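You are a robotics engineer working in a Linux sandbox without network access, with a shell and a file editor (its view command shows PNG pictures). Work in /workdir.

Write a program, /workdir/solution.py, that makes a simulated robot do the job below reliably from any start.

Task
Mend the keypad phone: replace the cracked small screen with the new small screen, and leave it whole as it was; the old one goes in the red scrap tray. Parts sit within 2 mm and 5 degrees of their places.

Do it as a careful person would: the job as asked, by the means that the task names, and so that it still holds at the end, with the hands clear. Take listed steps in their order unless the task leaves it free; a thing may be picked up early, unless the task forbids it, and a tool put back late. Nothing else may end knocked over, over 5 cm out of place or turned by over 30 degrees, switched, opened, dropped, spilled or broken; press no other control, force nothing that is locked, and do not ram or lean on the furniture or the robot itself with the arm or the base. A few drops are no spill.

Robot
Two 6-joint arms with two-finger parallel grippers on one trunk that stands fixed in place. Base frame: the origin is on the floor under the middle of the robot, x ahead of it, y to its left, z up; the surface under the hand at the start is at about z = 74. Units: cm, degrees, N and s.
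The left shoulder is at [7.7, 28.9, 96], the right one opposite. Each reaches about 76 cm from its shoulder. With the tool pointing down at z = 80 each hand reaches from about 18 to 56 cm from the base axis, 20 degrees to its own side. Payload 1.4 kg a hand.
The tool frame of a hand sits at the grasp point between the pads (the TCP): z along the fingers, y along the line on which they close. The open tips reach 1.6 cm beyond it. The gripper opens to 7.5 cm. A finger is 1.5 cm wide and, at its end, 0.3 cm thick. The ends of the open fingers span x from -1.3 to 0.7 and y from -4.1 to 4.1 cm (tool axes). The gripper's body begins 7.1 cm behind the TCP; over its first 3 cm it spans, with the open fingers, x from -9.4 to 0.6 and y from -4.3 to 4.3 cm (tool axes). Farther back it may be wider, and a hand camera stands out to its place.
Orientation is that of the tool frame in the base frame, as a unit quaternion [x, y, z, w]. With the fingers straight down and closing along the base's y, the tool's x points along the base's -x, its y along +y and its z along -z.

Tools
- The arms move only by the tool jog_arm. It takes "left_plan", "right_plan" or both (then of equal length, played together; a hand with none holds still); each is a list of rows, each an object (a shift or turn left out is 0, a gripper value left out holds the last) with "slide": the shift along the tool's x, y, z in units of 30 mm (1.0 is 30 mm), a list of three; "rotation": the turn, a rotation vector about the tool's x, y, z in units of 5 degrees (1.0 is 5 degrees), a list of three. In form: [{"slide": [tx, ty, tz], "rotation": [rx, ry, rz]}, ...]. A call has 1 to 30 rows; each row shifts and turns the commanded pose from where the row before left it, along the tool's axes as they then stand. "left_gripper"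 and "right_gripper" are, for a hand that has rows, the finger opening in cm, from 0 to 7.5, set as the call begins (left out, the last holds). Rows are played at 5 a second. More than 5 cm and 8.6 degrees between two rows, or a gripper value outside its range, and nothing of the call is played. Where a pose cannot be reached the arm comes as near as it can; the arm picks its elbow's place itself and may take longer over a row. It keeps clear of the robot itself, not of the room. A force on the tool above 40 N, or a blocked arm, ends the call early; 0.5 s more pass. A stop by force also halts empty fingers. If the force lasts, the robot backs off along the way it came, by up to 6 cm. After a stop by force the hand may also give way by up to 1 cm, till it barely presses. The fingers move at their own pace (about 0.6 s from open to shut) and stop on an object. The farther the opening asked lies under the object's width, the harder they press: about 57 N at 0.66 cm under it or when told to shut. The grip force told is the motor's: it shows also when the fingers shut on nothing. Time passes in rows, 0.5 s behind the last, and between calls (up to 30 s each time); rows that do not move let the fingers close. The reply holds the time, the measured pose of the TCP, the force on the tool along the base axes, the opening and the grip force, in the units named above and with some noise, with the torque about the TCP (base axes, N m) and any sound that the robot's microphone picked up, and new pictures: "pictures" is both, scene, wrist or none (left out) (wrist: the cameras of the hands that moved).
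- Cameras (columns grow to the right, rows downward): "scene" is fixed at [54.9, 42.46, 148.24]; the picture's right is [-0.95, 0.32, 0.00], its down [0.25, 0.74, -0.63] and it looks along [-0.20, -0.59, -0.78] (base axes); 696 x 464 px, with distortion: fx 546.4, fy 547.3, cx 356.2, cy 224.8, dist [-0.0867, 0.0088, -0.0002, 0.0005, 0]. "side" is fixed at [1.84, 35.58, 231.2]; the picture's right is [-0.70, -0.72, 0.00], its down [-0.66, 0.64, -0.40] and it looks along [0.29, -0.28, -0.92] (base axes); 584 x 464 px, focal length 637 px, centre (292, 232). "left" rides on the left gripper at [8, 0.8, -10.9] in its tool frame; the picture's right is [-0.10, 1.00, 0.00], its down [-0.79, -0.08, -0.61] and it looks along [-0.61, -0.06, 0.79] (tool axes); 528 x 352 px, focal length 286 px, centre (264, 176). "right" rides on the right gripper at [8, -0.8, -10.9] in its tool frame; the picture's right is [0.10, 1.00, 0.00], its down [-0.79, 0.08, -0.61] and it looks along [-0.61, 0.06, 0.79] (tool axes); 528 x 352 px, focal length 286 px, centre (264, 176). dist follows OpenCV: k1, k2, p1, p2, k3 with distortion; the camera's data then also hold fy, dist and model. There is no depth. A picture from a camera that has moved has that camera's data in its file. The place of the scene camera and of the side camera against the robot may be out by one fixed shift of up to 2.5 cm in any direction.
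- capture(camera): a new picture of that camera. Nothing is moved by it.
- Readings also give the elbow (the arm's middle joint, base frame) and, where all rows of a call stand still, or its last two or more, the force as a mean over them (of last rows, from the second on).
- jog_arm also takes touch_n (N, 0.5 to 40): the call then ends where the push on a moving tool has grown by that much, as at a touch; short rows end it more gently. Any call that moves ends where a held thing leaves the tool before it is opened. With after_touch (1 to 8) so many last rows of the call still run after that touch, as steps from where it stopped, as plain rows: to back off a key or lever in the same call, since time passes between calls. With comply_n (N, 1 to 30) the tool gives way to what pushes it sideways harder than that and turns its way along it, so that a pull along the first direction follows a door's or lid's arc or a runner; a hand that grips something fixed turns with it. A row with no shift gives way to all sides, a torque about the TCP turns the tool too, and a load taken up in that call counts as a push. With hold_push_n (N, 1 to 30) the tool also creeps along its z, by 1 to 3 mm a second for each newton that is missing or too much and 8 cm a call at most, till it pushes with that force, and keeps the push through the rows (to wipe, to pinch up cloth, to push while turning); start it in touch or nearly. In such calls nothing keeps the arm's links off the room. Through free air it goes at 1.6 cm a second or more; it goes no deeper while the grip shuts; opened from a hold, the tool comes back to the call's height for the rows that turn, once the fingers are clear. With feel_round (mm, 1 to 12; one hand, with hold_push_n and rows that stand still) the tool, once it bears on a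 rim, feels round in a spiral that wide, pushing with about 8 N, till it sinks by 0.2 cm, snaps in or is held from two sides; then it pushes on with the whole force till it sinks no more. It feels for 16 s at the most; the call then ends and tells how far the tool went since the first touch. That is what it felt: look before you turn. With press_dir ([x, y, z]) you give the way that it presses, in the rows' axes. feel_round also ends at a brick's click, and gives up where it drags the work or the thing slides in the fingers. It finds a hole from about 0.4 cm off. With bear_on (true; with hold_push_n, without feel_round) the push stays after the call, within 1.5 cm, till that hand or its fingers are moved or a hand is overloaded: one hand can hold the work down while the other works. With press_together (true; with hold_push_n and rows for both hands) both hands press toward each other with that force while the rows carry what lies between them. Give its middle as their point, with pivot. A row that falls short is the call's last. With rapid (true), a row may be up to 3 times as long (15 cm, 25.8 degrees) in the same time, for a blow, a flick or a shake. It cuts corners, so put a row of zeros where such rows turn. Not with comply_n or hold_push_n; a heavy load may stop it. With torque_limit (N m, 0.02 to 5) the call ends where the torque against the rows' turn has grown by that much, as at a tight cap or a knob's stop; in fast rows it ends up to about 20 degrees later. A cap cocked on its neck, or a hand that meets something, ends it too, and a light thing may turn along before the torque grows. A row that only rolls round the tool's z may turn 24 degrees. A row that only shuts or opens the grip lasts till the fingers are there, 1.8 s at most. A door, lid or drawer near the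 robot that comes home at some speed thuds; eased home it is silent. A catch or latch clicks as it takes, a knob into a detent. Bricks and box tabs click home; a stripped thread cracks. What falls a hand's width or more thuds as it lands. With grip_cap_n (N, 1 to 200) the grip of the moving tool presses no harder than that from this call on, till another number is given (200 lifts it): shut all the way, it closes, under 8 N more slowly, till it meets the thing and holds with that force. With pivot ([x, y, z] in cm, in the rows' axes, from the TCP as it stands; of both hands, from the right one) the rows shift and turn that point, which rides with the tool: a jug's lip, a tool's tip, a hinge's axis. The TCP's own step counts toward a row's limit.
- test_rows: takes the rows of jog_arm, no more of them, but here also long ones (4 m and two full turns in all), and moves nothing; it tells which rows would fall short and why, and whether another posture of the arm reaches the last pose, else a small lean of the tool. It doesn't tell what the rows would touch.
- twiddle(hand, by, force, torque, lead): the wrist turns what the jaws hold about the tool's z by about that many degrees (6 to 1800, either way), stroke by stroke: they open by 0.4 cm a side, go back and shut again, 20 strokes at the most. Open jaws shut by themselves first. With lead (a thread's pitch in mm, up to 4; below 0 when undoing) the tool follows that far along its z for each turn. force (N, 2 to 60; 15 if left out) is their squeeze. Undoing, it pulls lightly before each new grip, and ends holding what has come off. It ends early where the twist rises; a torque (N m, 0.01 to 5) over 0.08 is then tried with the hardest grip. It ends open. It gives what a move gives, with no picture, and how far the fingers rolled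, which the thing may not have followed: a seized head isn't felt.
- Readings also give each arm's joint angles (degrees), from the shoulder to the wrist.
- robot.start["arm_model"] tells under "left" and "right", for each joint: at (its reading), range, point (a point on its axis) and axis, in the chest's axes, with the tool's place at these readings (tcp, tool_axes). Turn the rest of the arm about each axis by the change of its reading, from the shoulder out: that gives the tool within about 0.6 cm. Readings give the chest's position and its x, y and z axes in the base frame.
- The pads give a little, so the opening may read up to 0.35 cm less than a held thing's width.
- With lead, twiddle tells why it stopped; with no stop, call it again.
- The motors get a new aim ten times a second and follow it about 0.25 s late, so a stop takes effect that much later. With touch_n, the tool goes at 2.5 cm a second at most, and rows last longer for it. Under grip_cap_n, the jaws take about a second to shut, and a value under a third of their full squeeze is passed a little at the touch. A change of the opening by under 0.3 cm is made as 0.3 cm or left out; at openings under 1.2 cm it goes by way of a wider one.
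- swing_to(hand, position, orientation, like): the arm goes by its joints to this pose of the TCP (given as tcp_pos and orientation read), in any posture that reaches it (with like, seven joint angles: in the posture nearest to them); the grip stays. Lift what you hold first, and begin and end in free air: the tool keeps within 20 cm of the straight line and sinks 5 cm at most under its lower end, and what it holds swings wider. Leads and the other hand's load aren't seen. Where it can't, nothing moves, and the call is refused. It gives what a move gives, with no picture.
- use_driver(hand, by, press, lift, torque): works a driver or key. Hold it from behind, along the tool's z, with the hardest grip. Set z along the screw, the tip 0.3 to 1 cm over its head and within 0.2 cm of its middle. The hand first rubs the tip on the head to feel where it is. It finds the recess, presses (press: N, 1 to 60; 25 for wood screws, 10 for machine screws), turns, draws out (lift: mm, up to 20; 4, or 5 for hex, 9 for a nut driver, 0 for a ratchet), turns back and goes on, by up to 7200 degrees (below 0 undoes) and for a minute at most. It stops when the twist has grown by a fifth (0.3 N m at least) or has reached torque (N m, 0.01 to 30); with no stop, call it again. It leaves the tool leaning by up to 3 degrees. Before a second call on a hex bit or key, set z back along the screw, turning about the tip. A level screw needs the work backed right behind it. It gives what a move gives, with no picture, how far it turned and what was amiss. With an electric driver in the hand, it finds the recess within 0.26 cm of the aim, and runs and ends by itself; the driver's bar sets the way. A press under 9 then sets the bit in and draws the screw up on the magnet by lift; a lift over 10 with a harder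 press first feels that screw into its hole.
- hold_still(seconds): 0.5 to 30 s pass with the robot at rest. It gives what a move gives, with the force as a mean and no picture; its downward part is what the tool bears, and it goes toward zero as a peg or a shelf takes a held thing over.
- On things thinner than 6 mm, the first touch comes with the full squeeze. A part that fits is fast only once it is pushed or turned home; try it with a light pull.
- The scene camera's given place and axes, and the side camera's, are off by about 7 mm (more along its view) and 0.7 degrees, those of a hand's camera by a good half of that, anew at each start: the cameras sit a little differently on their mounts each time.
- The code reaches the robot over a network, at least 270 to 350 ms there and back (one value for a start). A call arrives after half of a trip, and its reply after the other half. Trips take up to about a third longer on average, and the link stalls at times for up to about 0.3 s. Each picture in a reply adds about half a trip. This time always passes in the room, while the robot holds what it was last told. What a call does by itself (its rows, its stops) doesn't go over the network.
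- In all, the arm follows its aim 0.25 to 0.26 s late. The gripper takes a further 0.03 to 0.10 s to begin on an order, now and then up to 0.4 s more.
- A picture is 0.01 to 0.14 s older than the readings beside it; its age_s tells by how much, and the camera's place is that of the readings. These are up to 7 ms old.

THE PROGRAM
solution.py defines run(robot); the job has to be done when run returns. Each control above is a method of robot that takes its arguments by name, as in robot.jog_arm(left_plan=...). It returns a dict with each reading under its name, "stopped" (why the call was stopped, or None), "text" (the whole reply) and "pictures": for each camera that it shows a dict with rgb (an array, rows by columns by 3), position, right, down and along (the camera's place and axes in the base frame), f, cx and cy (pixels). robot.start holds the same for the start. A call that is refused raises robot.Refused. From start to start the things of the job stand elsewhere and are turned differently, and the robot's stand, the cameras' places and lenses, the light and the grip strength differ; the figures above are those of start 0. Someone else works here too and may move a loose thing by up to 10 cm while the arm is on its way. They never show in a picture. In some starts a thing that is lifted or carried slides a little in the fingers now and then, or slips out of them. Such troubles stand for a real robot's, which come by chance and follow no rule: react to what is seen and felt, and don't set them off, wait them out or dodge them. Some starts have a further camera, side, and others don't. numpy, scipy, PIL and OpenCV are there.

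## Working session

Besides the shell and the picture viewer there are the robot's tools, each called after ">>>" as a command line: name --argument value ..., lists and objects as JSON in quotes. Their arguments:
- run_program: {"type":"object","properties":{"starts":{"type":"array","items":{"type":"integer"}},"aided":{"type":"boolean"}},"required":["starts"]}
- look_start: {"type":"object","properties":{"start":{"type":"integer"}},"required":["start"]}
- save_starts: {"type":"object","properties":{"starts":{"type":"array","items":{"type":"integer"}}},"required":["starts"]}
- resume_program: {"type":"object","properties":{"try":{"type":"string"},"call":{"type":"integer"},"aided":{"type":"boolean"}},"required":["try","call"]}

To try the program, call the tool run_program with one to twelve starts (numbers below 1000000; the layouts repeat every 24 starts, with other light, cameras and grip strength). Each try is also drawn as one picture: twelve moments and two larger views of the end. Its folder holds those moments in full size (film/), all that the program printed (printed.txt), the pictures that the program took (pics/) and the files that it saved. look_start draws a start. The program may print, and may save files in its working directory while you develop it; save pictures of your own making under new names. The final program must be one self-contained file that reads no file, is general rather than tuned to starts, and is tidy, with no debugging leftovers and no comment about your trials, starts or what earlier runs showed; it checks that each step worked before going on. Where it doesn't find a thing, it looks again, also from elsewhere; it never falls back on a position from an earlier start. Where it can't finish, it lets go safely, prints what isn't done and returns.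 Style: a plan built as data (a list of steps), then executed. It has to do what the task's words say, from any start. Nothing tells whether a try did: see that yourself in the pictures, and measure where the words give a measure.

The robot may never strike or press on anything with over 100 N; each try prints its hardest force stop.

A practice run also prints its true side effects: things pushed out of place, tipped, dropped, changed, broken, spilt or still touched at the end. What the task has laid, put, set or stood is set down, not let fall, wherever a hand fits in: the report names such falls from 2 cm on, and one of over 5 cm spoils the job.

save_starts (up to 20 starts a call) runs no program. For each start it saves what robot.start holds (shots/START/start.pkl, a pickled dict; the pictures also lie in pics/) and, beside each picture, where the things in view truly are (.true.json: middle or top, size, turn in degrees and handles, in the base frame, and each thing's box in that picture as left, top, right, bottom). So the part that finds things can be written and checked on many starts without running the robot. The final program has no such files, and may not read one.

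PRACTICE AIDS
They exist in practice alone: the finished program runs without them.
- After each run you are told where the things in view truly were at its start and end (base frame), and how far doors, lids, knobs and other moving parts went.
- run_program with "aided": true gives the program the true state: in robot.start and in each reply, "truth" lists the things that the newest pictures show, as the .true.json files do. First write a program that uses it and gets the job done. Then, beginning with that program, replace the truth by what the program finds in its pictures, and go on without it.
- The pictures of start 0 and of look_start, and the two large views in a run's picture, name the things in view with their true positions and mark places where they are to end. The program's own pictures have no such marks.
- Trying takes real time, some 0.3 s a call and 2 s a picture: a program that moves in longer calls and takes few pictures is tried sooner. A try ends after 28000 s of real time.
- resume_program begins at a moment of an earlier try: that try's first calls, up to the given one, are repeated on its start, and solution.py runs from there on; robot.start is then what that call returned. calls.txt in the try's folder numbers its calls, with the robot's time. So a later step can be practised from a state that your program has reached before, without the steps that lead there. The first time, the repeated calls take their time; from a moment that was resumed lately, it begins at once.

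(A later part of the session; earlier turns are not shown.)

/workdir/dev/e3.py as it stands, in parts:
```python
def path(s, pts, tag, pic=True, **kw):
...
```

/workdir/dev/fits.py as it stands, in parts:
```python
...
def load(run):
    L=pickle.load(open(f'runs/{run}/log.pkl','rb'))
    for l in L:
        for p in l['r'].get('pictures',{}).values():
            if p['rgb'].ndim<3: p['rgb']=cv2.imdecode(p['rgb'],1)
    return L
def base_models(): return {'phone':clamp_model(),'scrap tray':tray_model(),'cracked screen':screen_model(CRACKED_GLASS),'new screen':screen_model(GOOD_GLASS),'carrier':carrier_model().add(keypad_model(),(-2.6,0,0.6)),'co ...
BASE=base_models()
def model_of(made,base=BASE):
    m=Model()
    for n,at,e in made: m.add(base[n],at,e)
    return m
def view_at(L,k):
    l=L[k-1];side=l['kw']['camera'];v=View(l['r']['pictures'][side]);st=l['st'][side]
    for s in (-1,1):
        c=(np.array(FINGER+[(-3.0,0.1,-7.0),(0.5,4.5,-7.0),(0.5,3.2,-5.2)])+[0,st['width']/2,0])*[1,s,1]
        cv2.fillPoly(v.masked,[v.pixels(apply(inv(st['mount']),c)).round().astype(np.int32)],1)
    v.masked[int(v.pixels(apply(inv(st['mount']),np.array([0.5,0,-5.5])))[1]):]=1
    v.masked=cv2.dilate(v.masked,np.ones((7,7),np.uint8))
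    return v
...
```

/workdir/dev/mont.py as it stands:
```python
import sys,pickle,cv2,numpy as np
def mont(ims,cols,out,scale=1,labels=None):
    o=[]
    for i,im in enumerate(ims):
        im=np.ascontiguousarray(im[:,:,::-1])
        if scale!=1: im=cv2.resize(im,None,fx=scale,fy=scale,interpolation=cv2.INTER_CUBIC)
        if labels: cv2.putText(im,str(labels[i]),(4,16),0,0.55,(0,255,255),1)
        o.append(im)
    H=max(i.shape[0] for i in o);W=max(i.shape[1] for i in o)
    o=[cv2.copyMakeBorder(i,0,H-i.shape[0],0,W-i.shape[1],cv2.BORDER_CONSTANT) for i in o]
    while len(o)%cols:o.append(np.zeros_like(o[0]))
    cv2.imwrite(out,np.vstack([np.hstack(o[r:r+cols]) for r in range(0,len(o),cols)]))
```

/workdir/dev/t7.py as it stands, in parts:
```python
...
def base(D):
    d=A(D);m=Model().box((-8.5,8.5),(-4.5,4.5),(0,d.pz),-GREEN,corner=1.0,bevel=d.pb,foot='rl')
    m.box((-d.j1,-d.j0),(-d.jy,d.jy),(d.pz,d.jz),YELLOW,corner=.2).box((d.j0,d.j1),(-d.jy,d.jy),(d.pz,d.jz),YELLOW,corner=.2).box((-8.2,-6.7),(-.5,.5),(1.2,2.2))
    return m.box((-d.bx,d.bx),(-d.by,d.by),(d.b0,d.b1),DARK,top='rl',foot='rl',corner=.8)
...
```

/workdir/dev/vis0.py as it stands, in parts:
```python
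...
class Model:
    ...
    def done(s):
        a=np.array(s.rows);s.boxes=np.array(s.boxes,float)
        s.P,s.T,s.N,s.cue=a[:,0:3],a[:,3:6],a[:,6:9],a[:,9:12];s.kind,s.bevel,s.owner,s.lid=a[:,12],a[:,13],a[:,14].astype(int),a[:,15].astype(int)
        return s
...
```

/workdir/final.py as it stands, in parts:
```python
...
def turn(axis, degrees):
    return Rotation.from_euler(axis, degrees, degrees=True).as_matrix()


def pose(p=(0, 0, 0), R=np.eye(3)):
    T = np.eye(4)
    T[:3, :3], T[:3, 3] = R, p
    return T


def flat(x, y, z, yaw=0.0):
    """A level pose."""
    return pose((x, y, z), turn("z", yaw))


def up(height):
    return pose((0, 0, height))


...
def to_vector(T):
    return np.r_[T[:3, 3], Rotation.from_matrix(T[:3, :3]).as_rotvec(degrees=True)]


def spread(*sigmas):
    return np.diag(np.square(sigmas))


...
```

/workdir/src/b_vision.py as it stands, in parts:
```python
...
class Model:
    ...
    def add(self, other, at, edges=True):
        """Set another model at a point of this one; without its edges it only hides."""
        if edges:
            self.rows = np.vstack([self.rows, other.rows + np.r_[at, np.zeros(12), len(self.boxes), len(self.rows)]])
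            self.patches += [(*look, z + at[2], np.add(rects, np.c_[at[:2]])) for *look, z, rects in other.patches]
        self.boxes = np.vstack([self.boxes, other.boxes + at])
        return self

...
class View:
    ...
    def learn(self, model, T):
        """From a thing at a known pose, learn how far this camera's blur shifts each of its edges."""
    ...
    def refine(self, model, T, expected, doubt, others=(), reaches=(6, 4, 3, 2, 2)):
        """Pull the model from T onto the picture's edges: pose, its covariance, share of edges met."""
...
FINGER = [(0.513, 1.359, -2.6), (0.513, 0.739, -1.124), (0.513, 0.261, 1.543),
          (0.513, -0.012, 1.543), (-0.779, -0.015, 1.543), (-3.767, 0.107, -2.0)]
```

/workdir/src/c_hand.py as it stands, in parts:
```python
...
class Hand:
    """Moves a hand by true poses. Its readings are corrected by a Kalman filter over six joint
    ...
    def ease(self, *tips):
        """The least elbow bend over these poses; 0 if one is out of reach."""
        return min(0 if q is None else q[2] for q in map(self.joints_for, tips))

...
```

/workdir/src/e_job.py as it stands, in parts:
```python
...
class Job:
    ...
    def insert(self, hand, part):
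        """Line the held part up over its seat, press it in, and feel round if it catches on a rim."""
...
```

```bash
cd /workdir; cat dev/spy.py; cat dev/ins.py; cat dev/fits.py; ls runs; ls runs/015_start23 | head -20
```

```text
import pickle, sys, traceback, zlib
np.set_printoptions(precision=2, suppress=True, linewidth=200)
LOG, OUT, JOB = [], [], []
def say(*a): OUT.append('#%d ' % len(LOG) + ' '.join(str(x) for x in a))
class Spy:
    def __init__(s, robot): s.r = robot; s.start = robot.start; s.Refused = robot.Refused
    def __getattr__(s, name):
        def f(**kw):
            r = getattr(s.r, name)(**kw)
            LOG.append(dict(call=name, kw=kw, r=r, tag='', st={h.side: dict(errors=h.errors.copy(), mount=h.mount.copy(), command=h.command.copy(), q=h.q.copy(), width=h.width) for h in JOB[0].hands}, fits=[]))
            extra = [t for t in r['text'].split('\n') if not t.startswith(('left_', 'right_', 'chest', 'clock', 'stops so')) and 'joints allow' not in t]
            if extra and name != 'capture': say('   TEXT', [e[:90] for e in extra], r.get(('left' if 'left_plan' in kw else 'right') + '_force'))
            return r
        return f
def true_of(name):
    key = {'cover': 'blue phone cover', 'carrier': 'steel carrier', 'new screen': 'new small', 'cracked screen': 'cracked', 'keypad': 'keypad', 'phone': 'phone clamp', 'scrap tray': 'red scrap'}[name]
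    for t in LOG[-1]['r'].get('truth', []):
        if 'centre' in t and (t['name'] == key or key != 'keypad' and t['name'].startswith(key)): return 'true %s %s %s' % (t['centre'], t['yaw'] + 90, t['tilt'])
    return ''
def wrap(cls, name, before=None, after=None):
    f = getattr(cls, name)
    def g(s, *a, **k):
        if before: before(s, *a, **k)
        r = f(s, *a, **k)
        if after: after(s, r, *a, **k)
        return r
    setattr(cls, name, g)
def nm(a): return [getattr(x, 'name', getattr(x, 'side', x if isinstance(x, str) else '')) for x in a]
for n in ('pick', 'set_down', 'insert', 'find', 'recover', 'snap_shut', 'fit', 'scrap', 'put_aside'):
    if hasattr(Job, n): wrap(Job, n, before=lambda s, *a, n=n, **k: say('==', n, *nm(a), *[x for x in a if isinstance(x, Exception)]))
SH = [0]
def _ref(v, r, model, T, *a, **k):
    SH[0] = r[2]
    if LOG: LOG[-1]["fits"].append(dict(T=r[0], share=r[2], made=made(model), others=[(made(m), t) for m, t in (a[2] if len(a) > 2 else k.get("others", ()))]))
def made(m):
    for t in JOB[0].things:
        if t.model is m: return [(t.name, (0, 0, 0), True)]
    return [(made(o)[0][0], tuple(at), e) for o, at, e in m.made]
wrap(Model, 'add', before=lambda m, o, at, edges=True: m.__dict__.setdefault('made', []).append((o, at, edges)))
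wrap(View, 'refine', after=_ref)
def _see(j, ok, h, v, t, *a, **k):
    txt = 'tip %s' % to_vector(inv(t.place @ t.grip) @ h.tip()) if isinstance(t, Part) else ''
    if isinstance(t, Part) and (t.seated or a[0] is NEAR_SEAT): txt += ' seat %s' % to_vector(inv(j.clamp.place @ t.seat) @ t.place)
    elif t is not j.clamp or a[0] is not JUST_SEEN: txt += ' at %s' % to_vector(t.place)
    for p in j.parts.values():
        if p.seated and t is j.clamp and abs(h.width - p.width - 1.1) < .2: txt += ' tip/%s %s' % (p.name, to_vector(inv(j.clamp.place @ p.seat @ p.grip) @ h.tip())[:3])
        if p.holder and t is j.clamp: txt += ' %s %s F %s' % (p.name, to_vector(inv(j.clamp.place @ p.seat) @ h.tip() @ p.held), h.reply[h.side + '_force'])
    say('see', t.name, '%.2f' % SH[0], txt, true_of(t.name) if t is not j.clamp else '')
wrap(Job, 'fits', after=_see)
wrap(Job, 'see_held', after=lambda j, r, h, p: say('held', p.name, '%.2f' % SH[0], 'NONE' if r is None else '', to_vector(p.held @ p.grip), 'w', h.width, true_of(p.name)))
wrap(Job, 'spot_in', after=lambda j, r, h, v, t: say('spot', h.side, t.name, None if r is None else to_vector(r)[[0, 1, 2, 5]]))
wrap(Job, 'free_spot', after=lambda j, r, *a: say('free', r[:2, 3]))
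wrap(Job, '__init__', before=lambda j, r: JOB.append(j))
wrap(Hand, 'calibrate', after=lambda h, r, v: say('calibrate', h.side, '%.2f' % r))
wrap(Hand, 'grip', after=lambda h, r, w, **k: w == 0 and say('grip', h.width, h.reply[h.side + '_grasp_force']))
wrap(Trouble, '__init__', before=lambda t, m: say('!!TROUBLE', m))
plain_run = run
def run(robot):
    try:
        plain_run(Spy(robot))
    except Exception:
        say(traceback.format_exc()); print('CRASH', traceback.format_exc()[-200:])
    finally:
        open('trace.txt', 'w').write('\n'.join(OUT) + '\n')
        for l in LOG:
            for p in l['r'].get('pictures', {}).values(): p['rgb'] = cv2.imencode('.png', p['rgb'])[1]
        pickle.dump(LOG, open('log.pkl', 'wb'))
"""compact insertion lines: vision miss vs truth"""
import sys,re
for run in sys.argv[2:]:
    on=False;held=None
    for l in open(f'runs/{run}/trace.txt'):
        if '== ' in l:
            on='insert' in l and sys.argv[1] in l
            if on: print(run,l.strip())
        elif on:
            if ' held ' in l: held=l
            elif ' F [' in l and held:
                a=re.findall(r'\[([^\]]*)\]',l);h=re.findall(r'\[([^\]]*)\]',held)
                print(l.split()[0],'sh',l.split()[3],re.search(r' (\d\.\d\d) ',held).group(1),'miss',' '.join(a[-2].split()),'Fz',a[-1].split()[-1],'| held',' '.join(h[0].split()[i] for i in (0,2,4)),'| T',held.split('true')[-1].strip() if 'true' in held else '')
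            else: print(l.strip()[:170])
import sys,pickle
sys.path.insert(0,'dev')
from mont import mont
for f in ('a_geom','b_vision','c_hand','d_models'): exec(open(f'src/{f}.py').read())
def load(run):
    L=pickle.load(open(f'runs/{run}/log.pkl','rb'))
    for l in L:
        for p in l['r'].get('pictures',{}).values():
            if p['rgb'].ndim<3: p['rgb']=cv2.imdecode(p['rgb'],1)
    return L
def base_models(): return {'phone':clamp_model(),'scrap tray':tray_model(),'cracked screen':screen_model(CRACKED_GLASS),'new screen':screen_model(GOOD_GLASS),'carrier':carrier_model().add(keypad_model(),(-2.6,0,0.6)),'cover':cover_model(),'keypad':keypad_model()}
BASE=base_models()
def model_of(made,base=BASE):
    m=Model()
    for n,at,e in made: m.add(base[n],at,e)
    return m
def view_at(L,k):
    l=L[k-1];side=l['kw']['camera'];v=View(l['r']['pictures'][side]);st=l['st'][side]
    for s in (-1,1):
        c=(np.array(FINGER+[(-3.0,0.1,-7.0),(0.5,4.5,-7.0),(0.5,3.2,-5.2)])+[0,st['width']/2,0])*[1,s,1]
        cv2.fillPoly(v.masked,[v.pixels(apply(inv(st['mount']),c)).round().astype(np.int32)],1)
    v.masked[int(v.pixels(apply(inv(st['mount']),np.array([0.5,0,-5.5])))[1]):]=1
    v.masked=cv2.dilate(v.masked,np.ones((7,7),np.uint8))
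    return v
def draw(v,fits,k=3):
    im=cv2.resize(np.clip(v.rgb,0,255).astype(np.uint8),None,fx=k,fy=k,interpolation=cv2.INTER_CUBIC)
    for f in fits:
        m=model_of(f['made']);others=[(model_of(a),T) for a,T in f['others']]
        i,P,px,n=v.edges(m,f['T'],others)
        if len(i)==0: continue
        d,ok=v.offsets(m,i,px,n,2)
        for u,dd,o in zip(px,d,ok):
            p=(u+.5)*k-.5
            cv2.circle(im,tuple((p*8).astype(int)),10,(255,0,255) if not o else (0,255,0) if abs(dd)<.8 else (255,0,0),-1,cv2.LINE_AA,3)
    return im
if __name__=='__main__':
    ims,lab=[],[]
    y0,y1,x0,x1=map(int,sys.argv[2].split(','))
    k=int(sys.argv[3]) if len(sys.argv)>3 else 3
    for item in sys.argv[1].split(','):
        run,c=item.split(':');L=load(run)
        for c in c.split('+'):
            c=int(c);v=view_at(L,c)
            fits=L[c-1]['fits']; last={}
            for f in fits: last[f['made'][0][0]]=f
            ims.append(draw(v,last.values(),k)[y0*k:y1*k,x0*k:x1*k]);lab.append('%s %d %s'%(run,c,np.round([f['share'] for f in fits],2)))
    mont(ims,max(1,2000//((x1-x0)*k)),'pics/a.png',1,lab)
003_start0
004_start0
005_start1
006_start0
007_start0
008_start0
009_start1
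009_start11
009_start12
009_start15
009_start17
009_start19
009_start20
009_start22
009_start23
009_start3
009_start6
009_start9
010_start0
010_start23
011_start0
011_start23
012_start0
013_start0
013_start2
014_start0
014_start1
014_start15
014_start23
015_start2
015_start23
015_start3
015_start4
015_start5
015_start6
calls.txt
film
film.png
log.pkl
pics
printed.txt
solution.py
trace.txt
```

```bash
cd /workdir; cat runs/015_start23/printed.txt | head -40; grep -c . runs/015_start23/trace.txt; python dev/ins.py new 015_start23 | head -70
```

```text
fit the new screen: the left hand cannot reach there
fit the new screen: the new screen does not sit right
fit the new screen: the new screen does not go into its seat
fit the new screen: the new screen does not sit right
fit the new screen: the left hand cannot reach there
fit the new screen: the new screen does not sit right
Not done: fit the new screen; put the carrier and the keypad back; put the cover back; press the cover home
295
015_start23 #115 == insert left new screen
#115 !!TROUBLE the left hand cannot reach there
#116 free [36.25  0.5 ]
015_start23 #132 == insert left new screen
#134 sh 0.98 0.36 miss 0.22 0.04 1.14 -0.24 -0.24 0.24 Fz -0.5 | held 0.03 0. 0.43 | T [53.8, 4.0, 77.9] 0.0 0
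#136 sh 0.98 0.32 miss 0.02 0.14 0.85 -0.02 0.21 0.26 Fz -1.1 | held 0.02 0.01 0.57 | T [53.6, 4.1, 77.6] 0.0 0
#138 sh 1.00 0.31 miss 0.04 0.03 0.54 0.03 0.3 0.22 Fz 0.7 | held 0.01 0.02 0.71 | T [53.6, 4.0, 77.3] 0.0 0
#140 sh 1.00 0.90 miss -0.07 -0.03 0.12 0.07 -0.27 0.12 Fz 5.2 | held -0. 0.03 0.65 | T [53.6, 4.0, 76.9] 0.0 0
#142 sh 1.00 0.91 miss -0.07 -0.02 0.02 0.2 -0.07 -0.06 Fz 7.5 | held -0.01 0.03 0.74 | T [53.6, 4.0, 76.8] 0.0 0
#145 see phone 0.87
#145 see new screen 0.81 tip [ 0.08  0.03  3.13  0.39 -0.48 -0.06] seat [-0.1  -0.01  0.12 -0.1  -0.22 -0.02] true [53.6, 4.0, 76.8] 0.0 0
#145 !!TROUBLE the new screen does not sit right
015_start23 #154 == insert left new screen
#156 sh 1.00 0.71 miss 0.06 -0.1 1.15 -0.24 0.28 0.13 Fz -0.2 | held 0.12 -0.03 0.64 | T [53.8, 3.9, 77.8] 0.0 0
#158 sh 1.00 0.29 miss -0.04 0.17 0.78 0.42 0.38 0.32 Fz 0.2 | held 0.12 -0.03 0.73 | T [53.7, 4.2, 77.4] 0.0 1
#160 sh 1.00 0.86 miss -0.03 0.09 0.37 0.11 -0. 0.03 Fz -0.5 | held 0.12 -0.02 0.64 | T [53.7, 4.1, 77.0] 0.0 0
#162 sh 0.81 0.89 miss -0.09 0.07 0.33 0.17 -0.07 0. Fz -1.5 | held 0.12 -0.02 0.42 | T [53.7, 4.1, 77.0] 0.0 0
#164 sh 0.82 0.87 miss -0.09 -0.03 0.34 -0.06 -0.06 -0.06 Fz -0.4 | held 0.12 -0.02 0.31 | T [53.7, 4.0, 77.0] 0.0 0
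#166 sh 1.00 0.36 miss 0.14 -0.15 0.61 -0.23 -0.16 0. Fz -0.9 | held 0.11 -0.03 0.52 | T [53.9, 3.8, 77.3] 0.0 0
#168 sh 0.85 0.89 miss -0.06 -0.04 0.33 -0.08 0.09 -0. Fz -0.9 | held 0.12 -0.02 0.37 | T [53.7, 3.9, 77.0] 0.0 0
#170 sh 0.79 0.87 miss -0.01 -0.06 0.26 -0.18 -0.48 0.04 Fz 6.9 | held 0.12 -0.02 0.08 | T [53.7, 3.9, 76.9] 0.0 1
#172 sh 0.79 0.88 miss -0.01 -0.05 0.25 0.03 -0.45 -0.1 Fz 9.7 | held 0.12 -0.01 -0.27 | T [53.7, 3.9, 76.9] -1.0 1
#174 sh 1.00 0.88 miss 0.02 -0.03 0.34 0.2 -0.49 -0.12 Fz -0.6 | held 0.11 -0.01 -0.43 | T [53.8, 4.0, 77.0] -1.0 1
#176 sh 0.72 0.89 miss 0.06 -0.04 0.25 -0.01 -0.56 -0.08 Fz 4.0 | held 0.11 -0.01 -0.9 | T [53.8, 3.9, 76.9] -1.0 1
#178 sh 0.93 0.90 miss 0.09 -0.04 0.25 0.05 -0.83 -0.08 Fz 9.1 | held 0.1 -0. -1.34 | T [53.8, 3.9, 76.9] -1.0 1
#180 sh 0.71 0.92 miss 0.03 0. 0.28 0.06 -0.78 -0.09 Fz -0.2 | held 0.1 0. -1.58 | T [53.8, 4.0, 76.9] -1.0 1
#182 sh 0.75 0.92 miss -0.03 -0.03 0.37 0.33 -0.02 -0.13 Fz 0.1 | held 0.1 0. -1.73 | T [53.8, 4.0, 77.0] -1.0 1
#184 sh 1.00 0.91 miss -0.15 0.02 0.13 0.3 -0.11 -0.08 Fz 4.1 | held 0.1 -0. -1.81 | T [53.6, 4.0, 76.8] -1.0 1
#186 sh 1.00 0.91 miss -0.01 -0.05 0.31 -0.07 0.14 0.22 Fz 0.4 | held 0.1 0.01 -2.05 | T [53.7, 3.9, 76.9] 0.0 0
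#188 sh 0.99 0.90 miss 0.03 -0.07 0.36 0.01 0.1 0.26 Fz -0.4 | held 0.1 0.01 -2.15 | T [53.8, 3.9, 77.0] 0.0 0
#190 sh 0.86 0.91 miss 0.06 0.03 0.35 0.02 0.15 0.33 Fz -0.2 | held 0.1 0. -2.12 | T [53.8, 4.0, 77.0] 0.0 0
#192 sh 1.00 0.85 miss 0.1 0.04 0.25 0.02 -0.59 0.02 Fz 6.7 | held 0.1 0.01 -2.76 | T [53.8, 4.0, 76.9] -1.0 1
#194 sh 1.00 0.85 miss 0.12 0.04 0.21 -0. -1.52 0.04 Fz 8.3 | held 0.09 0.03 -3.96 | T [53.9, 4.0, 76.9] -1.0 3
#196 sh 1.00 0.85 miss 0.05 0.06 0.35 0.36 -0.86 0.02 Fz -0.2 | held 0.09 0.03 -4.57 | T [53.8, 4.0, 77.0] -1.0 2
#198 sh 1.00 0.85 miss -0.08 -0. 0.27 0.26 -0.18 -0.09 Fz 0.6 | held 0.09 0.02 -4.8 | T [53.7, 4.0, 76.9] -1.0 1
#200 sh 1.00 0.85 miss 0.02 -0.05 0.46 -0.28 -0.14 -0.02 Fz 0.6 | held 0.09 0.02 -4.93 | T [53.8, 3.9, 77.1] -1.0 1
#202 sh 1.00 0.85 miss 0.12 -0.08 0.3 -0.33 -0.37 -0. Fz 5.6 | held 0.1 0.02 -5.12 | T [53.8, 3.9, 76.9] -1.0 1
#204 sh 0.99 0.85 miss 0.09 -0.08 0.31 -0.35 -0.69 -0. Fz 2.5 | held 0.11 0.01 -5.17 | T [53.8, 3.9, 76.9] -1.0 1
#206 sh 1.00 0.85 miss -0.17 0.08 0.31 0.12 0.56 -0.03 Fz -0.1 | held 0.11 0. -4.9 | T [53.6, 4.1, 77.0] -1.0 0
#208 sh 1.00 0.85 miss -0.23 0.1 0.26 0.2 0.69 -0.02 Fz 0.1 | held 0.11 0. -4.83 | T [53.5, 4.1, 76.9] -1.0 0
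#210 sh 1.00 0.85 miss -0.21 0.08 0.28 -0.13 0.13 -0.02 Fz -1.4 | held 0.11 0. -4.79 | T [53.5, 4.1, 76.9] -1.0 0
#212 sh 1.00 0.85 miss -0.12 0.03 0.49 -0.19 -0.27 -0. Fz -0.2 | held 0.11 0.01 -5.03 | T [53.6, 4.0, 77.1] -1.0 1
#214 sh 1.00 0.85 miss -0.11 0.01 0.1 0.11 0.31 -0.03 Fz 4.8 | held 0.11 0. -4.94 | T [53.6, 4.0, 76.8] -1.0 0
#216 sh 1.00 0.85 miss -0.1 0.01 0.1 -0.04 0.16 -0.03 Fz 6.6 | held 0.12 0. -4.89 | T [53.6, 4.0, 76.8] -1.0 0
#218 sh 1.00 0.85 miss 0.03 -0.06 0.33 0.04 0.12 0. Fz 0.6 | held 0.12 0.01 -5.1 | T [53.8, 3.9, 77.0] -1.0 0
#220 sh 0.96 0.85 miss 0.11 -0.11 0.49 -0.01 0.21 -0.08 Fz -0.3 | held 0.12 0. -4.94 | T [53.9, 3.9, 77.1] -1.0 0
#222 sh 1.00 0.85 miss 0.07 -0.06 0.31 0.04 0.1 -0.12 Fz 1.5 | held 0.12 0.01 -5.14 | T [53.8, 3.9, 77.0] -1.0 0
#224 sh 0.99 0.85 miss 0.1 0.06 0.34 0.13 0.08 -0.13 Fz 0.3 | held 0.12 0.01 -5.21 | T [53.8, 4.0, 77.0] -1.0 0
#226 sh 0.99 0.85 miss 0.17 0.04 0.29 -0.01 -0.22 -0.1 Fz 5.4 | held 0.11 0.01 -5.24 | T [53.9, 4.0, 76.9] -1.0 0
#228 sh 0.99 0.85 miss 0.1 0.06 0.37 0.04 -0.16 -0.11 Fz 0.3 | held 0.11 0.01 -5.25 | T [53.8, 4.0, 77.0] -1.0 0
#230 sh 1.00 0.85 miss 0.09 0.07 0.32 0.07 -0.16 -0.07 Fz 0.1 | held 0.11 0.01 -5.31 | T [53.8, 4.0, 77.0] -1.0 0
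#232 sh 1.00 0.85 miss -0.01 -0.01 0.38 0.04 -0.12 -0.05 Fz 0.6 | held 0.11 0.01 -5.34 | T [53.7, 4.0, 77.0] -1.0 0
#234 sh 0.99 0.85 miss 0.04 -0.04 0.28 -0.13 -0.67 -0.06 Fz 5.8 | held 0.11 0.02 -5.5 | T [53.8, 3.9, 76.9] -1.0 1
#236 sh 0.96 0.85 miss 0.05 -0.03 0.26 -0.05 -0.9 -0.06 Fz 9.5 | held 0.1 0.02 -5.96 | T [53.8, 3.9, 76.9] -1.0 1
#236 !!TROUBLE the new screen does not go into its seat
#237 free [36.25  0.5 ]
015_start23 #253 == insert left new screen
#255 sh 1.00 0.29 miss 0.02 -0.35 1.04 0.05 -0.12 0.14 Fz -0.8 | held 0.02 0. 0.05 | T [53.6, 3.6, 77.8] 0.0 0
#257 sh 0.97 0.31 miss -0.09 -0.04 0.77 0.29 0.33 0.03 Fz -0.3 | held 0.02 0.01 0.22 | T [53.5, 4.0, 77.5] 0.0 1
#259 sh 1.00 0.72 miss -0.06 -0.01 0.51 0.24 0.36 0. Fz 0.2 | held 0.01 0.01 0.43 | T [53.5, 4.0, 77.3] 0.0 0
#261 sh 0.88 0.90 miss -0.06 -0.01 0.02 -0.22 -0.05 0.1 Fz 3.8 | held -0. 0.02 0.35 | T [53.6, 4.0, 76.8] 0.0 0
#264 see phone 0.87
#264 see new screen 0.81 tip [ 0.04 -0.01  3.2  -0.12 -0.2  -0.08] seat [-0.12 -0.01  0.13 -0.04 -0.26  0.02] true [53.6, 4.0, 76.8] 0.0 0
#264 !!TROUBLE the new screen does not sit right
015_start23 #273 == insert left new screen
#275 sh 0.99 0.68 miss -0.06 -0.03 0.89 0. 0.31 -0.02 Fz 0.3 | held 0.03 -0.07 0.33 | T [53.6, 4.0, 77.6] 0.0 0
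#277 sh 0.99 0.30 miss 0.03 -0.08 1.04 -0.05 0.25 0.02 Fz 0.3 | held 0.03 -0.07 0.38 | T [53.7, 3.9, 77.7] 0.0 0
#279 sh 0.79 0.85 miss -0.11 0.1 0.25 0.13 -0.15 0.12 Fz 0.5 | held 0.03 -0.06 -0. | T [53.6, 4.1, 76.9] 0.0 0
#281 sh 1.00 0.73 miss 0.11 0. 0.52 0.09 -0.18 -0.16 Fz 1.4 | held 0.02 -0.07 0.21 | T [53.8, 4.0, 77.2] 0.0 0
#283 sh 0.80 0.86 miss -0.08 0.09 0.33 0.16 -0.15 -0.14 Fz -0.3 | held 0.02 -0.06 -0.01 | T [53.7, 4.1, 77.0] 0.0 0Exception ignored on flushing sys.stdout:
BrokenPipeError: [Errno 32] Broken pipe
```

```bash
cd /workdir; cat > dev/teach.py <<'EOF'
import sys,re
sys.path.insert(0,'dev')
from fits import *
np.set_printoptions(precision=2,suppress=True,linewidth=200)
SEAT={'cracked screen':flat(2.6,0,2.5),'new screen':flat(2.6,0,2.5),'carrier':up(2.5),'cover':up(2.45)}
def clampfit(v,f,name,base):
    made=[(n,at,e and n!=name) for n,at,e in f['made']]
    m=model_of(made,base)
    others=[(model_of(a,base),T) for a,T in f['others']]
    return v.refine(m,f['T'],f['T'],spread(.3,.3,.3,.5,.5,.5),others,reaches=(3,2,2))
for run in sys.argv[1:]:
    L=load(run); base=base_models(); tr=open(f'runs/{run}/trace.txt').read().split('\n')
    cur=None; done=set()
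    for l in tr:
        if '== pick' in l: cur=[n for n in SEAT if n in l][0]
        if ' grip ' in l and cur and cur not in done and cur!='new screen':
            k=int(l.split()[0][1:])-1
            f=L[k-1]['fits'][-1]
            if f['made'][0][0]!='phone': continue
            done.add(cur); v=view_at(L,k)
            T,_,sh=clampfit(v,f,cur,base)
            P=T@SEAT[cur]
            T0,_,s0=v.refine(base[cur],P,P,spread(.2,.2,.2,2,2,2),reaches=(3,2,2))
            v.learn(base[cur],P)
            m=base[cur]
            print(run,cur,k,'clamp %.2f'%sh,'plain miss',to_vector(inv(P)@T0),'%.2f'%s0,'bias',np.array([m.bias[m.edge==e][0] for e in np.unique(m.edge)])[:12])
    base['new screen'].bias[:]=base['cracked screen'].bias
    for l in tr:
        if ' see ' in l and ' seat [' in l:
            k=int(l.split()[0][1:]); name=[n for n in SEAT if n in l][0]
            v=view_at(L,k); fs=L[k-1]['fits']
            P=fs[0]['T']@SEAT[name]
            out=[]
            for b in BASE,base:
                T0,_,s0=v.refine(b[name],P,P,spread(.2,.2,.2,2,2,2))
                out.append('%s %.2f'%(to_vector(inv(P)@T0),s0))
            print('   check',k,name,' -> '.join(out))
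EOF
python dev/teach.py 015_start23 014_start23 015_start2 015_start3 015_start4 015_start5 015_start6 014_start1 014_start15 014_start0
```

```text
015_start23 cover 31 clamp 0.99 plain miss [-0.02 -0.   -0.01 -0.31  0.28  0.  ] 0.94 bias [ 0.   -0.55 -0.31 -0.16  0.48  0.    0.    0.    0.12 -0.46 -0.35 -0.06]
015_start23 carrier 53 clamp 0.99 plain miss [ 0.02  0.   -0.03  0.03 -0.37  0.13] 0.80 bias [-0.13 -0.98 -0.84  0.46 -0.09  0.24 -0.87 -0.88 -0.85  0.96  0.37  0.4 ]
015_start23 cracked screen 75 clamp 0.80 plain miss [-0.11 -0.    0.06  0.01  0.01  0.06] 0.88 bias [ 0.84  0.17  0.47  0.46 -0.38 -0.6  -0.25 -0.35 -0.42 -0.53  0.    0.  ]
   check 145 new screen [-0.11 -0.01  0.12 -0.09 -0.22 -0.02] 0.81 -> [ 0.04 -0.02 -0.02 -0.14 -0.39 -0.08] 1.00
   check 264 new screen [-0.12 -0.01  0.13 -0.04 -0.26  0.02] 0.81 -> [ 0.02 -0.02 -0.01 -0.01 -0.39 -0.04] 1.00
   check 339 new screen [-0.11  0.03  0.13 -0.14 -0.17 -0.13] 0.81 -> [ 0.03  0.02 -0.01 -0.17 -0.28 -0.24] 1.00Traceback (most recent call last):
  File "/workdir/dev/teach.py", line 19, in <module>
    if f['made'][0][0]!='phone': continue
       ~^^^^^^^^
TypeError: tuple indices must be integers or slices, not str
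```

```bash
cd /workdir; python dev/teach.py 015_start2 015_start3 015_start4 015_start5 015_start6 | cut -c1-200
```

```text
015_start2 cover 32 clamp 0.99 plain miss [-0.    0.   -0.01 -0.02  0.14 -0.01] 1.00 bias [ 0.   -0.32 -0.17  0.02  0.11  0.    0.    0.    0.23 -0.31  0.06 -0.13]
015_start2 carrier 50 clamp 0.95 plain miss [ 0.01 -0.   -0.01  0.17 -0.17 -0.07] 0.81 bias [-0.08 -0.5  -0.82  0.12  0.2  -0.12 -0.58 -1.23 -0.7   0.34  0.22 -0.08]
015_start2 cracked screen 66 clamp 0.98 plain miss [ 0.   -0.01  0.02  0.09  0.1   0.01] 0.99 bias [-0.03  0.24  0.27 -0.11 -0.55  0.13  0.22 -0.13 -0.66  0.31  0.    0.  ]
   check 121 new screen [ 0.03  0.01 -0.    0.   -0.14  0.05] 1.00 -> [ 0.03  0.03 -0.03  0.05 -0.3   0.1 ] 1.00
   check 141 carrier [ 0.03 -0.01 -0.04  0.25 -0.16 -0.07] 0.82 -> [ 0.01  0.01 -0.01  0.54  0.1   0.06] 0.94
   check 161 cover [ 0.04  0.01  0.1  -0.12 -0.02 -0.04] 1.00 -> [ 0.04  0.01  0.12 -0.25 -0.12 -0.  ] 1.00
   check 174 cover [ 0.02  0.01 -0.03 -0.01 -0.04  0.07] 1.00 -> [ 0.02  0.01 -0.01 -0.1  -0.14  0.1 ] 1.00
015_start3 cover 30 clamp 1.00 plain miss [-0.01  0.    0.   -0.    0.08  0.  ] 1.00 bias [ 0.   -0.2  -0.11  0.11  0.09  0.    0.    0.    0.04 -0.01  0.07 -0.02]
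015_start3 carrier 48 clamp 1.00 plain miss [ 0.01  0.01 -0.01  0.02 -0.11  0.05] 0.80 bias [-0.02 -0.96 -0.9  -0.02 -0.02  0.04 -0.56 -0.91 -0.44  0.16 -0.05  0.05]
015_start3 cracked screen 64 clamp 0.98 plain miss [ 0.02 -0.01 -0.    0.15  0.06 -0.  ] 0.98 bias [ 0.02  0.1   0.22 -0.21 -0.39  0.1   0.01 -0.12 -0.51  0.33  0.    0.  ]
   check 127 new screen [ 0.02  0.02  0.01 -0.02 -0.03 -0.07] 1.00 -> [ 0.    0.03  0.02  0.05 -0.09 -0.03] 1.00
   check 149 carrier [-0.02  0.02 -0.02  0.18 -0.05  0.01] 0.76 -> [-0.04  0.02  0.01  0.23  0.14  0.04] 0.97
   check 173 cover [ 0.07 -0.    0.1   0.16  0.01  0.04] 1.00 -> [ 0.07 -0.01  0.1   0.09 -0.06  0.05] 1.00
   check 186 cover [ 0.01 -0.02 -0.01  0.14  0.15  0.06] 1.00 -> [ 0.01 -0.02 -0.01  0.02  0.09  0.07] 1.00
015_start4 cover 35 clamp 0.99 plain miss [ 0.    0.   -0.02  0.    0.24  0.02] 0.92 bias [ 0.   -0.57 -0.24 -0.04  0.    0.    0.    0.    0.2  -0.48 -0.27  0.1 ]
015_start4 carrier 55 clamp 0.99 plain miss [-0.03  0.   -0.   -0.01 -0.09  0.14] 0.74 bias [-0.33 -0.91 -1.02  0.13 -0.09  0.37 -1.06 -0.85 -0.88  0.83  0.2   0.27]
015_start4 cracked screen 91 clamp 0.86 plain miss [ 0.01 -0.    0.03  0.1   0.16 -0.  ] 0.97 bias [-0.21  0.56  0.29  0.43 -1.13 -0.14 -0.35 -0.34 -1.25  0.38  0.    0.  ]
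   check 164 new screen [-0.04 -0.    0.05  0.   -0.34 -0.1 ] 1.00 -> [-0.02 -0.   -0.02  0.06 -0.7  -0.02] 1.00
   check 295 carrier [-0.   -0.01 -0.   -0.19 -0.02 -0.01] 0.74 -> [ 0.01 -0.02  0.   -0.49  0.2  -0.  ] 0.95
   check 325 cover [ 0.05 -0.03  0.08 -0.43  0.17 -0.29] 1.00 -> [ 0.04 -0.04  0.12 -0.47 -0.12 -0.34] 0.99
   check 338 cover [ 0.03  0.   -0.04 -0.02  0.37 -0.14] 1.00 -> [ 0.02 -0.   -0.01 -0.11  0.08 -0.19] 1.00
015_start5 cover 31 clamp 0.93 plain miss [ 0.   -0.   -0.01 -0.07  0.15 -0.05] 1.00 bias [ 0.   -0.29 -0.07 -0.13 -0.04  0.    0.    0.    0.23 -0.31 -0.06 -0.02]
015_start5 carrier 49 clamp 0.96 plain miss [-0.01 -0.   -0.01 -0.11 -0.09  0.01] 0.80 bias [-0.15 -0.98 -0.73  0.02  0.01  0.08 -1.31 -0.6  -0.67  0.42  0.05  0.16]
015_start5 cracked screen 71 clamp 0.99 plain miss [ 0.02 -0.   -0.01  0.02 -0.02  0.06] 0.98 bias [ 0.07  0.19  0.03  0.09 -0.37  0.03 -0.14 -0.22 -0.57  0.08  0.    0.  ]
   check 134 new screen [ 0.06 -0.   -0.01 -0.09 -0.11  0.1 ] 1.00 -> [ 0.04 -0.   -0.01 -0.1  -0.08  0.1 ] 1.00
   check 162 carrier [ 0.03 -0.03 -0.03  0.16 -0.04 -0.04] 0.85 -> [ 0.01 -0.03  0.    0.12  0.21  0.09] 0.95
   check 219 cover [-0.    0.01  0.09 -0.28  0.09 -0.01] 1.00 -> [-0.02  0.02  0.12 -0.23 -0.05 -0.01] 1.00
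   check 231 cover [ 0.    0.01 -0.03 -0.18  0.17 -0.02] 1.00 -> [-0.01  0.02 -0.01 -0.11  0.03 -0.02] 1.00
015_start6 cover 35 clamp 0.92 plain miss [-0.01 -0.   -0.01 -0.23  0.21  0.01] 0.99 bias [ 0.   -0.5  -0.12 -0.04  0.04  0.    0.    0.    0.18 -0.32 -0.16  0.08]
015_start6 carrier 55 clamp 0.95 plain miss [-0.    0.   -0.01  0.   -0.12  0.08] 0.78 bias [-0.12 -0.75 -0.85  0.11 -0.1   0.19 -0.99 -0.53 -0.67  0.55  0.12  0.2 ]
015_start6 cracked screen 73 clamp 0.94 plain miss [-0.02  0.    0.02 -0.08  0.1  -0.02] 0.98 bias [ 0.29  0.21  0.12  0.21 -0.43 -0.09 -0.09 -0.12 -0.62  0.04  0.    0.  ]
   check 130 new screen [-0.    0.02  0.03 -0.19 -0.05  0.21] 1.00 -> [ 0.03  0.01 -0.01 -0.2  -0.18  0.22] 1.00
   check 150 carrier [-0.04  0.02  0.01  0.03  0.25  0.16] 0.71 -> [-0.02  0.02  0.01  0.13  0.39  0.07] 0.96
   check 176 cover [ 0.03 -0.01  0.1  -0.12  0.06  0.08] 1.00 -> [ 0.04 -0.01  0.12 -0.13 -0.12  0.05] 1.00
   check 188 cover [ 0.01 -0.01 -0.03 -0.14  0.11  0.08] 1.00 -> [ 0.01 -0.01 -0.01 -0.21 -0.06  0.05] 1.00
```

```bash
cd /workdir; cat > dev/ease.py <<'EOF'
import sys,pickle,json,glob
sys.path.insert(0,'dev')
from fits import *
for s in range(24):
    st=pickle.load(open(f'shots/{s}/start.pkl','rb'))
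    tr={}
    for f in glob.glob(f'shots/{s}/pics/*.true.json'):
        d=json.load(open(f)); d=d if isinstance(d,list) else d.get('things',d)
        for t in d:
            if 'centre' in t: tr[t['name']]=t
    c=[t for n,t in tr.items() if n.startswith('phone clamp')][0]['centre']
    ns=[t for n,t in tr.items() if n.startswith('new small')][0]
    ty=[t for n,t in tr.items() if n.startswith('red scrap')][0]
    out=[]
    hs=[Hand(type('R',(),dict(start=st)),side) for side in('left','right')]
    for P in 20,24,27:
        TIP=pose((FINGER[3][0],0,FINGER[3][2]),(turn('y',-P)@np.diag([-1.0,1.0,-1.0])).T)
        out.append([round(h.ease(flat(c[0]+2.2,c[1],76.75))) for h in hs]+[round(hs[0].ease(flat(*ns['centre'][:2],74.2,ns['yaw']+90)@flat(-.4,0,0)))])
    print(s,c[:2],'new',ns['centre'][:2],ns['yaw']+90,'tray',ty['centre'][:2],ty['yaw']+90,out,np.round(st['chest position'],1))
EOF
python dev/ease.py
```

```text
0 [51.0, -6.0] new [45.9, 14.4] -29.0 tray [51.7, -27.1] -24.0 [[0, 59, 104], [0, 59, 104], [0, 59, 104]] [ 0. -0. 96.]
1 [51.0, 4.0] new [45.0, 26.5] 35.0 tray [49.3, -20.8] 11.0 [[52, 0, 111], [52, 0, 111], [52, 0, 111]] [-0.  0. 96.]
2 [51.0, -6.0] new [48.9, 16.2] -4.0 tray [50.2, -19.7] 12.0 [[0, 59, 96], [0, 59, 96], [0, 59, 96]] [ 0.  0. 96.]
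3 [51.0, -6.0] new [50.0, 12.0] -10.0 tray [55.5, -26.9] -1.0 [[0, 59, 87], [0, 59, 87], [0, 59, 87]] [-0.  0. 96.]
4 [51.0, 9.0] new [46.1, 28.3] -15.0 tray [52.9, -7.7] -4.0 [[66, 0, 112], [66, 0, 112], [66, 0, 112]] [ 0.  0. 96.]
5 [51.0, 4.0] new [48.8, 18.1] 5.0 tray [53.1, -16.7] 10.0 [[52, 0, 98], [52, 0, 98], [52, 0, 98]] [ 0. -0. 96.]
6 [51.0, 14.0] new [49.3, 38.7] -13.0 tray [52.6, -9.0] -24.0 [[75, 0, 98], [75, 0, 98], [75, 0, 98]] [-0.  0. 96.]
7 [51.0, 4.0] new [55.1, 19.1] -13.0 tray [50.2, -18.0] 28.0 [[53, 0, 77], [53, 0, 77], [53, 0, 77]] [ 0.  0. 96.]
8 [51.0, -6.0] new [49.8, 17.9] 21.0 tray [52.2, -25.2] -29.0 [[0, 59, 92], [0, 59, 92], [0, 59, 92]] [-0.  0. 96.]
9 [51.0, 4.0] new [49.4, 22.6] 21.0 tray [44.8, -17.0] 33.0 [[52, 0, 98], [52, 0, 98], [52, 0, 98]] [-0.  0. 96.]
10 [51.0, 9.0] new [53.6, 24.8] -20.0 tray [52.7, -14.4] 29.0 [[66, 0, 86], [66, 0, 86], [66, 0, 86]] [-0. -0. 96.]
11 [51.0, -6.0] new [56.6, 14.2] -16.0 tray [45.7, -20.4] 7.0 [[0, 59, 65], [0, 59, 65], [0, 59, 65]] [-0. -0. 96.]
12 [51.0, 14.0] new [50.0, 27.4] -4.0 tray [45.8, -1.9] -30.0 [[75, 0, 100], [75, 0, 100], [75, 0, 100]] [-0.  0. 96.]
13 [51.0, -6.0] new [51.3, 19.2] 25.0 tray [49.8, -26.9] -19.0 [[0, 59, 88], [0, 59, 88], [0, 59, 88]] [ 0.  0. 96.]
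14 [51.0, 4.0] new [47.6, 28.7] 11.0 tray [52.4, -13.2] 8.0 [[52, 0, 107], [52, 0, 107], [52, 0, 107]] [-0. -0. 96.]
15 [56.0, 14.0] new [50.4, 33.0] -4.0 tray [51.2, -8.2] 17.0 [[50, 0, 98], [50, 0, 98], [50, 0, 98]] [-0.  0. 96.]
16 [51.0, 4.0] new [56.2, 22.8] 14.0 tray [48.7, -14.0] 11.0 [[52, 0, 74], [52, 0, 74], [52, 0, 74]] [ 0. -0. 96.]
17 [51.0, 9.0] new [46.9, 26.3] -34.0 tray [46.9, -6.9] 23.0 [[66, 0, 107], [66, 0, 107], [66, 0, 107]] [-0.  0. 96.]
18 [51.0, -6.0] new [47.8, 19.2] -1.0 tray [46.3, -24.1] -2.0 [[0, 59, 102], [0, 59, 102], [0, 59, 102]] [-0.  0. 96.]
19 [51.0, 14.0] new [44.9, 39.1] -28.0 tray [54.5, -3.9] 8.0 [[75, 0, 109], [75, 0, 109], [75, 0, 109]] [ 0. -0. 96.]
20 [51.0, -6.0] new [43.9, 15.8] 17.0 tray [48.6, -31.1] 28.0 [[0, 59, 108], [0, 59, 108], [0, 59, 108]] [ 0. -0. 96.]
21 [51.0, 4.0] new [47.5, 23.8] 18.0 tray [51.9, -21.3] 14.0 [[52, 0, 105], [52, 0, 105], [52, 0, 105]] [-0.  0. 96.]
22 [51.0, -6.0] new [50.6, 20.0] -33.0 tray [52.0, -25.3] -1.0 [[0, 59, 93], [0, 59, 93], [0, 59, 93]] [-0.  0. 96.]
23 [51.0, 4.0] new [48.8, 19.7] 26.0 tray [48.9, -16.8] -28.0 [[52, 0, 96], [52, 0, 96], [52, 0, 96]] [-0.  0. 96.]
```

```bash
cd /workdir; sed -i 's/^from fits import \*/import fits\nfrom fits import */; s/        TIP=pose/        fits.TIP=pose/; s/for P in 20,24,27/for P in 15,20,24,27/; s/for s in range(24)/for s in 0,1,4,6,11,15/' dev/ease.py; python dev/ease.py
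```

```text
0 [51.0, -6.0] new [45.9, 14.4] -29.0 tray [51.7, -27.1] -24.0 [[0, 45, 96], [0, 59, 104], [0, 67, 109], [0, 73, 113]] [ 0. -0. 96.]
1 [51.0, 4.0] new [45.0, 26.5] 35.0 tray [49.3, -20.8] 11.0 [[35, 0, 106], [52, 0, 111], [62, 0, 115], [68, 36, 118]] [-0.  0. 96.]
4 [51.0, 9.0] new [46.1, 28.3] -15.0 tray [52.9, -7.7] -4.0 [[54, 0, 105], [66, 0, 112], [74, 0, 117], [79, 0, 120]] [ 0.  0. 96.]
6 [51.0, 14.0] new [49.3, 38.7] -13.0 tray [52.6, -9.0] -24.0 [[65, 0, 91], [75, 0, 98], [82, 0, 103], [87, 0, 107]] [-0.  0. 96.]
11 [51.0, -6.0] new [56.6, 14.2] -16.0 tray [45.7, -20.4] 7.0 [[0, 45, 51], [0, 59, 65], [0, 67, 73], [0, 73, 79]] [-0. -0. 96.]
15 [56.0, 14.0] new [50.4, 33.0] -4.0 tray [51.2, -8.2] 17.0 [[27, 0, 91], [50, 0, 98], [61, 0, 104], [67, 0, 108]] [-0.  0. 96.]
```

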